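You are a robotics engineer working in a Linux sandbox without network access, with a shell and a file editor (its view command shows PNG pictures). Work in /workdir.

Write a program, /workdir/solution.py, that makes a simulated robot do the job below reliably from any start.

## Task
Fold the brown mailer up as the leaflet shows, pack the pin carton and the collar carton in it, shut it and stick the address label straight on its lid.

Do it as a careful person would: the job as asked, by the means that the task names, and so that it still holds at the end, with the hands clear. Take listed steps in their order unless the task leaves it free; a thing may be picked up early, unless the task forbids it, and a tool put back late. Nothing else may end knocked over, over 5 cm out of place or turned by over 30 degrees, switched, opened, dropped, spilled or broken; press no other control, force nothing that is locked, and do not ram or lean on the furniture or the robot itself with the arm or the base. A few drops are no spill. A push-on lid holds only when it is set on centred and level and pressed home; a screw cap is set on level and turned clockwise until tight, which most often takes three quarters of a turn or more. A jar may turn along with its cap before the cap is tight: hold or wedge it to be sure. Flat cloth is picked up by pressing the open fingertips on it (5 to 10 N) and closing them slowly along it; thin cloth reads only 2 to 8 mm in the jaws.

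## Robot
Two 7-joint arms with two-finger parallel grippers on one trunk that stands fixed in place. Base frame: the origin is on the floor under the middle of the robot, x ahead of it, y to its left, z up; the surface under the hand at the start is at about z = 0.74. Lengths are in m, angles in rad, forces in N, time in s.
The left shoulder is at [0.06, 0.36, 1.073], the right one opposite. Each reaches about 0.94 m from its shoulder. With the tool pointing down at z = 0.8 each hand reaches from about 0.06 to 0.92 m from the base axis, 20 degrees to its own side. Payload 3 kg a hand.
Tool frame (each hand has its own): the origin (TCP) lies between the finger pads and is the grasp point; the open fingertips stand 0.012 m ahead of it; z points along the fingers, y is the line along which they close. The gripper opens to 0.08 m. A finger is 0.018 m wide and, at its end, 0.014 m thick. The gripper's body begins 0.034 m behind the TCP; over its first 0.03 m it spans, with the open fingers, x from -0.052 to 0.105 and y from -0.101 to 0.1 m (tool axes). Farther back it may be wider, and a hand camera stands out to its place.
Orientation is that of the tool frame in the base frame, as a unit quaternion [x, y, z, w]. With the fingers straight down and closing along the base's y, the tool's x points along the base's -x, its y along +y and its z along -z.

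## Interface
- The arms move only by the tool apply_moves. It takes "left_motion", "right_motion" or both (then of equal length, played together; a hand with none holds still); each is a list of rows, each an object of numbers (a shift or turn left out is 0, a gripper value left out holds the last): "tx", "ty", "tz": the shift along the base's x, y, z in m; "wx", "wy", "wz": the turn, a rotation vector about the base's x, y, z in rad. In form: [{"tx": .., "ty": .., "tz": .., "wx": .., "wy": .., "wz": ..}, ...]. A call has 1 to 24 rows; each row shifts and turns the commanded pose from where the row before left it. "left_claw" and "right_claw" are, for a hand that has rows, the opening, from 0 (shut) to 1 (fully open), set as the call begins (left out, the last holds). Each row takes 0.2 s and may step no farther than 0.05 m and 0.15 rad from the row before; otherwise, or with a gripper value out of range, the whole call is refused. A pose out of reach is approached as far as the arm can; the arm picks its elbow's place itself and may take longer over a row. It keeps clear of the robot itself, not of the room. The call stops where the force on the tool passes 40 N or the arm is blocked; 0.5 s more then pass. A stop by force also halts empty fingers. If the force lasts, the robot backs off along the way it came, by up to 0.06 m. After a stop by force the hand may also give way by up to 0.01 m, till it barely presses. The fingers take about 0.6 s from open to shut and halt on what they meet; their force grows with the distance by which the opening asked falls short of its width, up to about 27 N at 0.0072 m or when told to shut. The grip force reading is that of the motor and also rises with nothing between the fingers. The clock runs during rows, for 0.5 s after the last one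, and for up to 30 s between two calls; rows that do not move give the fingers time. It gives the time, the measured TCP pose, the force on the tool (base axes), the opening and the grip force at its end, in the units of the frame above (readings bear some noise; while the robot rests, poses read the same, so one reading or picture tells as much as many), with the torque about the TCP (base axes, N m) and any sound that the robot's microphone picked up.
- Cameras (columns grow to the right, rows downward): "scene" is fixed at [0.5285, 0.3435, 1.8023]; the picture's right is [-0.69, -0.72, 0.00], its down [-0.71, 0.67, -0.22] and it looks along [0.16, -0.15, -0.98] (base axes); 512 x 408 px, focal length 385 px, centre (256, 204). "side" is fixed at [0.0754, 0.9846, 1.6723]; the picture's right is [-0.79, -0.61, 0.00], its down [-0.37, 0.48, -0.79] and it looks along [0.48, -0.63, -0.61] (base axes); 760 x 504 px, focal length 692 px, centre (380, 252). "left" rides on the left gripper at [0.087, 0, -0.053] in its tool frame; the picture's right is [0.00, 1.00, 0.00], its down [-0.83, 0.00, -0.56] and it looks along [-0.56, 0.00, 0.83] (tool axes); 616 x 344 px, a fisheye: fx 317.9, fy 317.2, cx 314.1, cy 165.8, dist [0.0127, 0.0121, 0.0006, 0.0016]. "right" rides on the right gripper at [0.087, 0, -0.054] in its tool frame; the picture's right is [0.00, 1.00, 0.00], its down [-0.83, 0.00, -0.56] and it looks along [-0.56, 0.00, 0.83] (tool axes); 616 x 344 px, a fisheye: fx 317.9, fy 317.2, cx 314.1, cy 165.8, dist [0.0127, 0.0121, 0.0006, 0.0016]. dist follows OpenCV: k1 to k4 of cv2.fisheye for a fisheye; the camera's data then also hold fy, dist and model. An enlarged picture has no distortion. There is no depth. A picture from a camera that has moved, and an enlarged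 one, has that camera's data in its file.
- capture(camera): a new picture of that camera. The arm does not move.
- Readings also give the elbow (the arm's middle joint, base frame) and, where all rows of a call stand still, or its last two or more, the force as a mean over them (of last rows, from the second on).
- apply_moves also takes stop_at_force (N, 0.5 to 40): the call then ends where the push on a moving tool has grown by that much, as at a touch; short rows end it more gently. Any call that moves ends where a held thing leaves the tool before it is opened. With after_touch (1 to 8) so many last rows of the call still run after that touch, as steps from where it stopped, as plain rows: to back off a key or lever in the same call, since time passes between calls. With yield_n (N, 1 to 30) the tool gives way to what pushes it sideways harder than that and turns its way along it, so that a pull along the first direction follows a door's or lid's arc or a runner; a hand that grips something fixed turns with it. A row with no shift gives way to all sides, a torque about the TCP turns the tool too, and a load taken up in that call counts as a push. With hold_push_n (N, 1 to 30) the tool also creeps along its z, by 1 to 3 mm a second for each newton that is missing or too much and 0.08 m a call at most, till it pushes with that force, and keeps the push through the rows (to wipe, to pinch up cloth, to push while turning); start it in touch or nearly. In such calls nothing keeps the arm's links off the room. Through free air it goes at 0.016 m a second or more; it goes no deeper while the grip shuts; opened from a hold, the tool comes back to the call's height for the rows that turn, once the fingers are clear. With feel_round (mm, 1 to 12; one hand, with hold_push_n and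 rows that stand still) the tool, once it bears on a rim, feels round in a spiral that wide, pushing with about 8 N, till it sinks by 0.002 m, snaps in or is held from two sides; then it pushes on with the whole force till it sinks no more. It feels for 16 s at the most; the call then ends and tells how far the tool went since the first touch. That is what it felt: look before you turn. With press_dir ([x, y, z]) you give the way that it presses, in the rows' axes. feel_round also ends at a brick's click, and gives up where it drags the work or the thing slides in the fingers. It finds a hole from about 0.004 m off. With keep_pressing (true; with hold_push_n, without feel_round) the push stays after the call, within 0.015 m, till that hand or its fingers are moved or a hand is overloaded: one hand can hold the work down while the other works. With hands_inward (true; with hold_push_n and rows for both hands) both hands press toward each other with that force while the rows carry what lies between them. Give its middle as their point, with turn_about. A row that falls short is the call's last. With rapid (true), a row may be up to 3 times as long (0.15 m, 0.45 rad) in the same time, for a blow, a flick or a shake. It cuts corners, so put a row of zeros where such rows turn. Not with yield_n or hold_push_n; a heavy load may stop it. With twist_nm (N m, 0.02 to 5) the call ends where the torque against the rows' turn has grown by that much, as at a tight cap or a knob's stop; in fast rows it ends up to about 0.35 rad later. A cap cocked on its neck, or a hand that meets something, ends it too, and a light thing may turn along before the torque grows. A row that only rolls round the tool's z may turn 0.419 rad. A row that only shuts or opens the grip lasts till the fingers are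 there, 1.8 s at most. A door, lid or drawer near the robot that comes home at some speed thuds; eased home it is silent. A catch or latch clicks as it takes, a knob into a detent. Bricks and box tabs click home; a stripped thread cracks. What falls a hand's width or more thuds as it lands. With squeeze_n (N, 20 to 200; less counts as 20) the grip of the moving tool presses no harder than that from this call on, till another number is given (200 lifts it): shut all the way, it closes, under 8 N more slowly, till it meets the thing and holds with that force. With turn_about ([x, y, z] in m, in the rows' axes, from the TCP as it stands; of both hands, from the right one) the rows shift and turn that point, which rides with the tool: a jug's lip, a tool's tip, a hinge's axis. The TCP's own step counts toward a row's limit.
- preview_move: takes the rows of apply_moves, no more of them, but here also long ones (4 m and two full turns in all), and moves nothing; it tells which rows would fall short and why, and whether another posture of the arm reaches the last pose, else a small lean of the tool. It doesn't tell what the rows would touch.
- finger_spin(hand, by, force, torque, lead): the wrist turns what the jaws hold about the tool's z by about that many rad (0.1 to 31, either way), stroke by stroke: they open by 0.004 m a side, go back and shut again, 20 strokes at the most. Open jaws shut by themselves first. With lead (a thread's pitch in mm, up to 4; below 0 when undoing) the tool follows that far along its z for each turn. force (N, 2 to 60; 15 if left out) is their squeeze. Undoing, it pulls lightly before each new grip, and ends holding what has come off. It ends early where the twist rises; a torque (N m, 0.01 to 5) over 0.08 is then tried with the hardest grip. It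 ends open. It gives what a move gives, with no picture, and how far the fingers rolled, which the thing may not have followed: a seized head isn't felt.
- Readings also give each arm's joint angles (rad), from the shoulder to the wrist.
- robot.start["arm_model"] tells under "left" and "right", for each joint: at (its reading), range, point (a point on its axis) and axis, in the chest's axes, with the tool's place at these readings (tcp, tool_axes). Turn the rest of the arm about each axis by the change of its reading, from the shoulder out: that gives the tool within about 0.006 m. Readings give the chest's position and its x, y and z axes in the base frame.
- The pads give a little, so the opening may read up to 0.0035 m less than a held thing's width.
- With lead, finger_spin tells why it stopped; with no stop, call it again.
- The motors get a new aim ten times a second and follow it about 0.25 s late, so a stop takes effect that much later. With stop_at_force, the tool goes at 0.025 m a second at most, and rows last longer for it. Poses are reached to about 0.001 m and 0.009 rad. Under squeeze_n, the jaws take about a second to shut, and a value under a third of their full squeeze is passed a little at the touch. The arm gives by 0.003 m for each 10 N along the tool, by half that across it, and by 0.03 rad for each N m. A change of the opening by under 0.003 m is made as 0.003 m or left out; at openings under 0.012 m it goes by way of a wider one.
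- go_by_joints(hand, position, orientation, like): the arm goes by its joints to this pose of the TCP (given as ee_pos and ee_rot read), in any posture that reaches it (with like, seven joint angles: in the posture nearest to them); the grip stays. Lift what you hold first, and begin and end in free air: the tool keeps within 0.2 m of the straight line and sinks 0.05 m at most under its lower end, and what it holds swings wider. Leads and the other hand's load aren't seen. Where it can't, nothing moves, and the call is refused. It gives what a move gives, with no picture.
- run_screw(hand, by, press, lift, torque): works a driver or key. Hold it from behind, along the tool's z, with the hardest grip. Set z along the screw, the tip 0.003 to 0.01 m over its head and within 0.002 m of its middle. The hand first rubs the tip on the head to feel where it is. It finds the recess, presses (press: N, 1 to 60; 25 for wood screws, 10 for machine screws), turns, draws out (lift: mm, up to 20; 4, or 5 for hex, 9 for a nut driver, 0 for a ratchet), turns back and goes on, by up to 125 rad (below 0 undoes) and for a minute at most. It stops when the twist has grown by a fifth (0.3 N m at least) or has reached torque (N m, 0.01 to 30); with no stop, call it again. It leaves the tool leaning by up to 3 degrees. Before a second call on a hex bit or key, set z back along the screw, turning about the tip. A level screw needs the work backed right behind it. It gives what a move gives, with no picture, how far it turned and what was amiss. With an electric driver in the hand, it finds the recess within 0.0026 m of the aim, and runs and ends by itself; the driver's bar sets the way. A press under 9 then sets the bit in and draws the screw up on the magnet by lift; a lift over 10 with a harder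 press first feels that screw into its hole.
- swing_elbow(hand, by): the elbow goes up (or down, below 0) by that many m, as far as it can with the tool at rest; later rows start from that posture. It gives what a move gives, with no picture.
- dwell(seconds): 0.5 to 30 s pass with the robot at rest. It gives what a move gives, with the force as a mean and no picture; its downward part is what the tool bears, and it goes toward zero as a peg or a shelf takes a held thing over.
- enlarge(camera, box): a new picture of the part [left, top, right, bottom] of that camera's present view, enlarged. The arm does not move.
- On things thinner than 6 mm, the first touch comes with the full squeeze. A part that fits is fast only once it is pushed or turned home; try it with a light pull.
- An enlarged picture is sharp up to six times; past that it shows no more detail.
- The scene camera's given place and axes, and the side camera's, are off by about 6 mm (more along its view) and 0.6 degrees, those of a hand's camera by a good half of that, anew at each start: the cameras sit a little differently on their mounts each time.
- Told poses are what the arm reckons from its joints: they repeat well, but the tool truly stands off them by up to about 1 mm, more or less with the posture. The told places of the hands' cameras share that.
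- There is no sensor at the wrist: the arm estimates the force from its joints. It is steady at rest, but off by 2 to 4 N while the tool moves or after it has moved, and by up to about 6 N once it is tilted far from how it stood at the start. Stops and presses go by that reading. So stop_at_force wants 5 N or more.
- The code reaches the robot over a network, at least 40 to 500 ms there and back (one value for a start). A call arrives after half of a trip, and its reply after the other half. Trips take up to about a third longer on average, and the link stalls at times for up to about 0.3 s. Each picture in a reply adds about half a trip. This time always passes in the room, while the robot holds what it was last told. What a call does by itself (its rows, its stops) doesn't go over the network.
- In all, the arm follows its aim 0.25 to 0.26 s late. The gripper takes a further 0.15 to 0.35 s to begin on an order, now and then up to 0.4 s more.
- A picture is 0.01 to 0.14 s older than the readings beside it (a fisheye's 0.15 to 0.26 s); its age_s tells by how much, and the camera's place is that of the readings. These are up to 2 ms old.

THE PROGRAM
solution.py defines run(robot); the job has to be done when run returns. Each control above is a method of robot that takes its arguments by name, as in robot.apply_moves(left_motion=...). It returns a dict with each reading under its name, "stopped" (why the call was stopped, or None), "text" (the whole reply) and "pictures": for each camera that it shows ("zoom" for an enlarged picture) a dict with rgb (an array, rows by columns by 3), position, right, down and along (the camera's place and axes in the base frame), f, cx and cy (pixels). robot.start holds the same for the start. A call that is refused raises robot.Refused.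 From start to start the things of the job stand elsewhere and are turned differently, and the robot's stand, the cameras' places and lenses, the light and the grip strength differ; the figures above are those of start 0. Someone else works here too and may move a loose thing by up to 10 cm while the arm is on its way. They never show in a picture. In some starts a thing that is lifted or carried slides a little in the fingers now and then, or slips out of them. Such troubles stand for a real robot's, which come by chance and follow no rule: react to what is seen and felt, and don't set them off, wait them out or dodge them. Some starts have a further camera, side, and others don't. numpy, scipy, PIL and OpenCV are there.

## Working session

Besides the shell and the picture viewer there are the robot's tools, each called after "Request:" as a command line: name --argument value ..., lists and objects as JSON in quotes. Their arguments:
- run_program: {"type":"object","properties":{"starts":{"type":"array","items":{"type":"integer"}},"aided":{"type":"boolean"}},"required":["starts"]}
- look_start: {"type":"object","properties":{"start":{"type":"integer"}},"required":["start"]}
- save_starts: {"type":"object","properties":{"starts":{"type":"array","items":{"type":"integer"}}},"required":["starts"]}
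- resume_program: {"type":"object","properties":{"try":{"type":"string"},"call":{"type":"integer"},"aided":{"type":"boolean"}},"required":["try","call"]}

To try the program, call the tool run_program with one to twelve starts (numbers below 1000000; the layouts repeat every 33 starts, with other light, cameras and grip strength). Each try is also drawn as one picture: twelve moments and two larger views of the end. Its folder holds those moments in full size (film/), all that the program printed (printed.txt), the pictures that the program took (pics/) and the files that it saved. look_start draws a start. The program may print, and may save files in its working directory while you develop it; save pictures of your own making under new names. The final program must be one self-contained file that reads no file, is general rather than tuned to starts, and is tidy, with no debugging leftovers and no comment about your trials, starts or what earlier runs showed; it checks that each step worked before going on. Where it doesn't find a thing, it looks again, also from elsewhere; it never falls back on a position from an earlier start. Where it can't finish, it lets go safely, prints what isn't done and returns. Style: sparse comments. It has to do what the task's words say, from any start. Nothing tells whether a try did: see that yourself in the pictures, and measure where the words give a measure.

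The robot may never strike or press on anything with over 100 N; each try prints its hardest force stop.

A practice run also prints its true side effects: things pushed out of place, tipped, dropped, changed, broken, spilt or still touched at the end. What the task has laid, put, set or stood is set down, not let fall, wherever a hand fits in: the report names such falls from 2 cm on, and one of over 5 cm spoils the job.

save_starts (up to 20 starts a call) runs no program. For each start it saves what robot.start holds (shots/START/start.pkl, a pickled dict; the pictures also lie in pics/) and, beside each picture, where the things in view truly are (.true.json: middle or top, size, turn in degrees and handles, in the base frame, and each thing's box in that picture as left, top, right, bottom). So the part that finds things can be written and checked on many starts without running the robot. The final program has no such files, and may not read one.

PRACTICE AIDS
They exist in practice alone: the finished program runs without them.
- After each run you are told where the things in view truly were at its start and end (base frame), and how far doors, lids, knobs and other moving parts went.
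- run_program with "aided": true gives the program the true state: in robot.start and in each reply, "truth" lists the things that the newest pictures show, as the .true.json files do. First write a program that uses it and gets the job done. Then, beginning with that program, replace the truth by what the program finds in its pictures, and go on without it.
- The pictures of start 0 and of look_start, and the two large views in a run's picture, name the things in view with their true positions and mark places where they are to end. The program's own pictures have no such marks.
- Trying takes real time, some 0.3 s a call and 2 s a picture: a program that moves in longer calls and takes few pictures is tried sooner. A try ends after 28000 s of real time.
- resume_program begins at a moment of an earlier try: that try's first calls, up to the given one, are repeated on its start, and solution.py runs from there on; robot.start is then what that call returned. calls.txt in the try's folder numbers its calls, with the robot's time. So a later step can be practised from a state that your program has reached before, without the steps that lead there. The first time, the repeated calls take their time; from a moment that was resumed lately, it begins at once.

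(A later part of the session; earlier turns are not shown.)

View /workdir/dev/a.png

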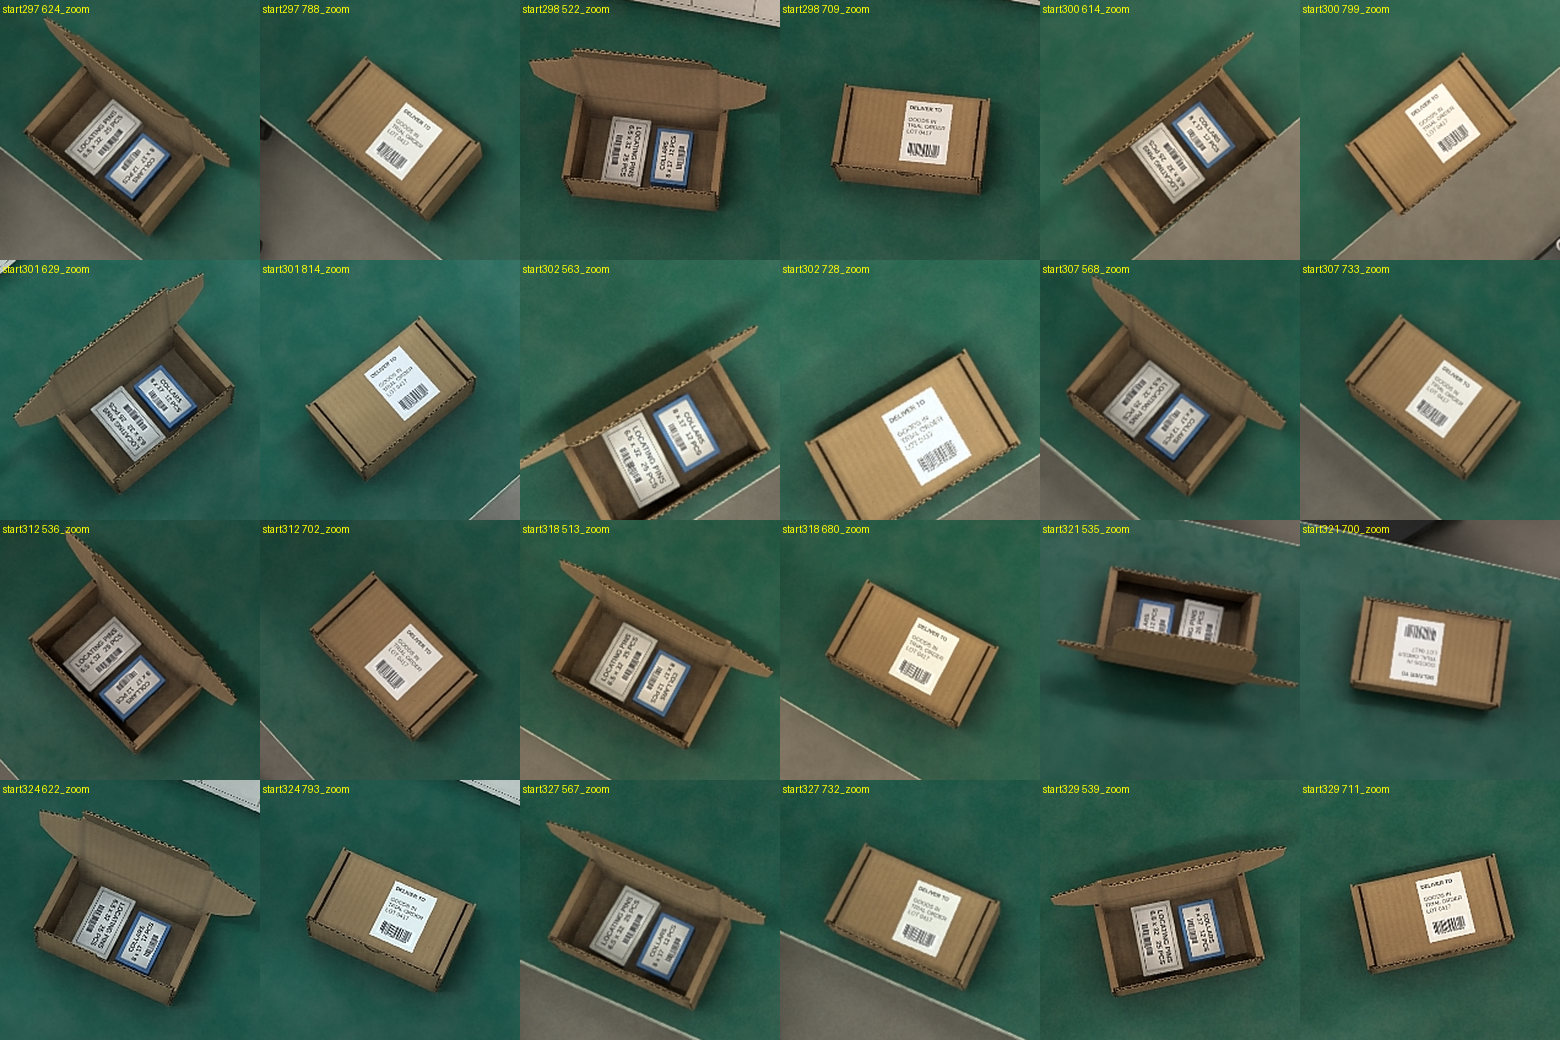

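```bash
cd /workdir && cat dev/ends.py; ls; ls -d */ | head -50
```

```text
import sys, glob, os, json
from PIL import Image, ImageDraw
import numpy as np
runs = sorted(glob.glob(f'/workdir/runs/{sys.argv[1]}_*'))
W = Image.new('RGB', (6 * 260, ((len(runs) + 2) // 3) * 260))
for k, r in enumerate(runs):
    fs = sorted(glob.glob(r + '/pics/*.png'), key=lambda f: int(os.path.basename(f).split('_')[0]))
    zooms = [f for f in fs if f.endswith('zoom.png')]
    # the first close-up after the last solitary left picture that precedes the wings
    names = [os.path.basename(f)[:-4].split('_') for f in fs]
    packed = None
    for i in range(1, len(fs) - 3):
        if names[i][1] == 'left' and names[i - 1][1] == 'left' and int(names[i][0]) - int(names[i - 1][0]) > 4 and names[i + 1][1] == 'zoom' and i < len(fs) - 25:
            packed = fs[i + 1]
    for j, f in enumerate((packed, zooms[-1])):
        if f is None: continue
        im = Image.open(f).convert('RGB'); w, h = im.size; c = int(min(w, h) * 0.26)
        im = im.crop((w // 2 - c, h // 2 - c, w // 2 + c, h // 2 + c)).resize((260, 260), Image.LANCZOS)
        ImageDraw.Draw(im).text((3, 3), r.split('_')[-1] + ' ' + os.path.basename(f)[:-4], fill=(255, 255, 0))
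        W.paste(im, ((k % 3) * 520 + j * 260, (k // 3) * 260))
W.save('/workdir/dev/a.png')
__pycache__
dev
old
pics
runs
shots
solution.py
src
src_ctx10
src_ctx9
start0
__pycache__/
dev/
old/
pics/
runs/
shots/
src/
src_ctx10/
src_ctx9/
start0/
```

```bash
cd /workdir && grep -nE "^\s*(import|from) " solution.py; echo ---; grep -nE "open\(|imread|imwrite|\.save\(|pickle|truth|np\.load|json" solution.py; echo ---; grep -n "#" solution.py | head -40; echo ---; grep -niE "trial|start [0-9]|earlier run|debug" solution.py; echo ---; for r in runs/087_* runs/088_*; do echo "$r: $(tail -n 1 $r/printed.txt | cut -c1-160)"; done
```

```text
5:import itertools
6:import math
8:import cv2
9:import numpy as np
10:from scipy.optimize import least_squares
11:from scipy.spatial.transform import Rotation as Rot
---
307:    def open(self, hand, opening):
350:            self.open(hand, max(self.width(hand) + 12, 30))
1064:    arms.open(hand, 34)
1345:    arms.open("left", CARTONS[name][1] + 10)
---
19:# Points of the hand in the tool frame (mm).
21:TIP_AHEAD = (-9, 0, 12)  # fingertip edge on the side away from the camera
309:        if hand in self.pushes:  # the arm is sprung and would dip
329:            if "limit" in (self.last["stopped"] or "") and OTHER[hand] in self.pushes:  # a jolt ends the other's push
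354:# The mailer's frame: x along the front wall, y towards the lid, the origin under the middle of the base.
507:        # For each kind of thing: a value that rises across its edge, its own pixels and those around it.
641:    # An upright front wall may stand against the floor, where its edge doesn't show.
780:# What the mailer and the hands take up while the long walls are raised, and after that.
839:EDGE_PUSH, EDGE_STIFFNESS = 14.5, 2.4  # N, N/mm
841:# Inner corners of the blank: x, y and the way out of them. Two opposite ones hold it on all sides.
874:            if lean:  # only over the card, which would else ride up the fingers
932:        if tips[hand][0] < edge + 10:  # no table under this nook, so the hand feels for the card farther in
1130:    if box.folds.get(("outer", s), 90) < 8:  # the wall fell back: an ear that stands out blocks it
1283:    # Each stage: the lid's angle at its end, the opening and the way.
1482:    if not arms.move({hand: path[7:]}, speed=20):  # the other arm is in the way
---
589:        def errors(trial):
590:            corners = np.vstack(shape(trial))
593:                                  + [(trial - guess) / spread])
---
runs/087_start266: While trying to set the collar carton aside: the fingers met the collar carton's top.
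runs/087_start270: 
runs/087_start271: While trying to pack the pin carton: it slipped out of the left hand.
runs/087_start272: 
runs/087_start273: 
runs/087_start276: 
runs/087_start277: 
runs/087_start278: 
runs/087_start280: 
runs/087_start281: 
runs/087_start282: 
runs/087_start286: While trying to pack the collar carton: it slipped out of the left hand.
runs/088_start297: 
runs/088_start298: While trying to shut the lid: the lid isn't down.
runs/088_start300: While trying to shut the lid: the lid isn't down.
runs/088_start301: While trying to shut the lid: the left hand was stopped.
runs/088_start302: 
runs/088_start307: While trying to pack the pin carton: it slipped out of the left hand.
runs/088_start312: 
runs/088_start318: 
runs/088_start321: 
runs/088_start324: While trying to raise a side wall: the right hand was stopped.
runs/088_start327: While trying to roll a side wall in: the left hand was stopped.
runs/088_start329: 
```

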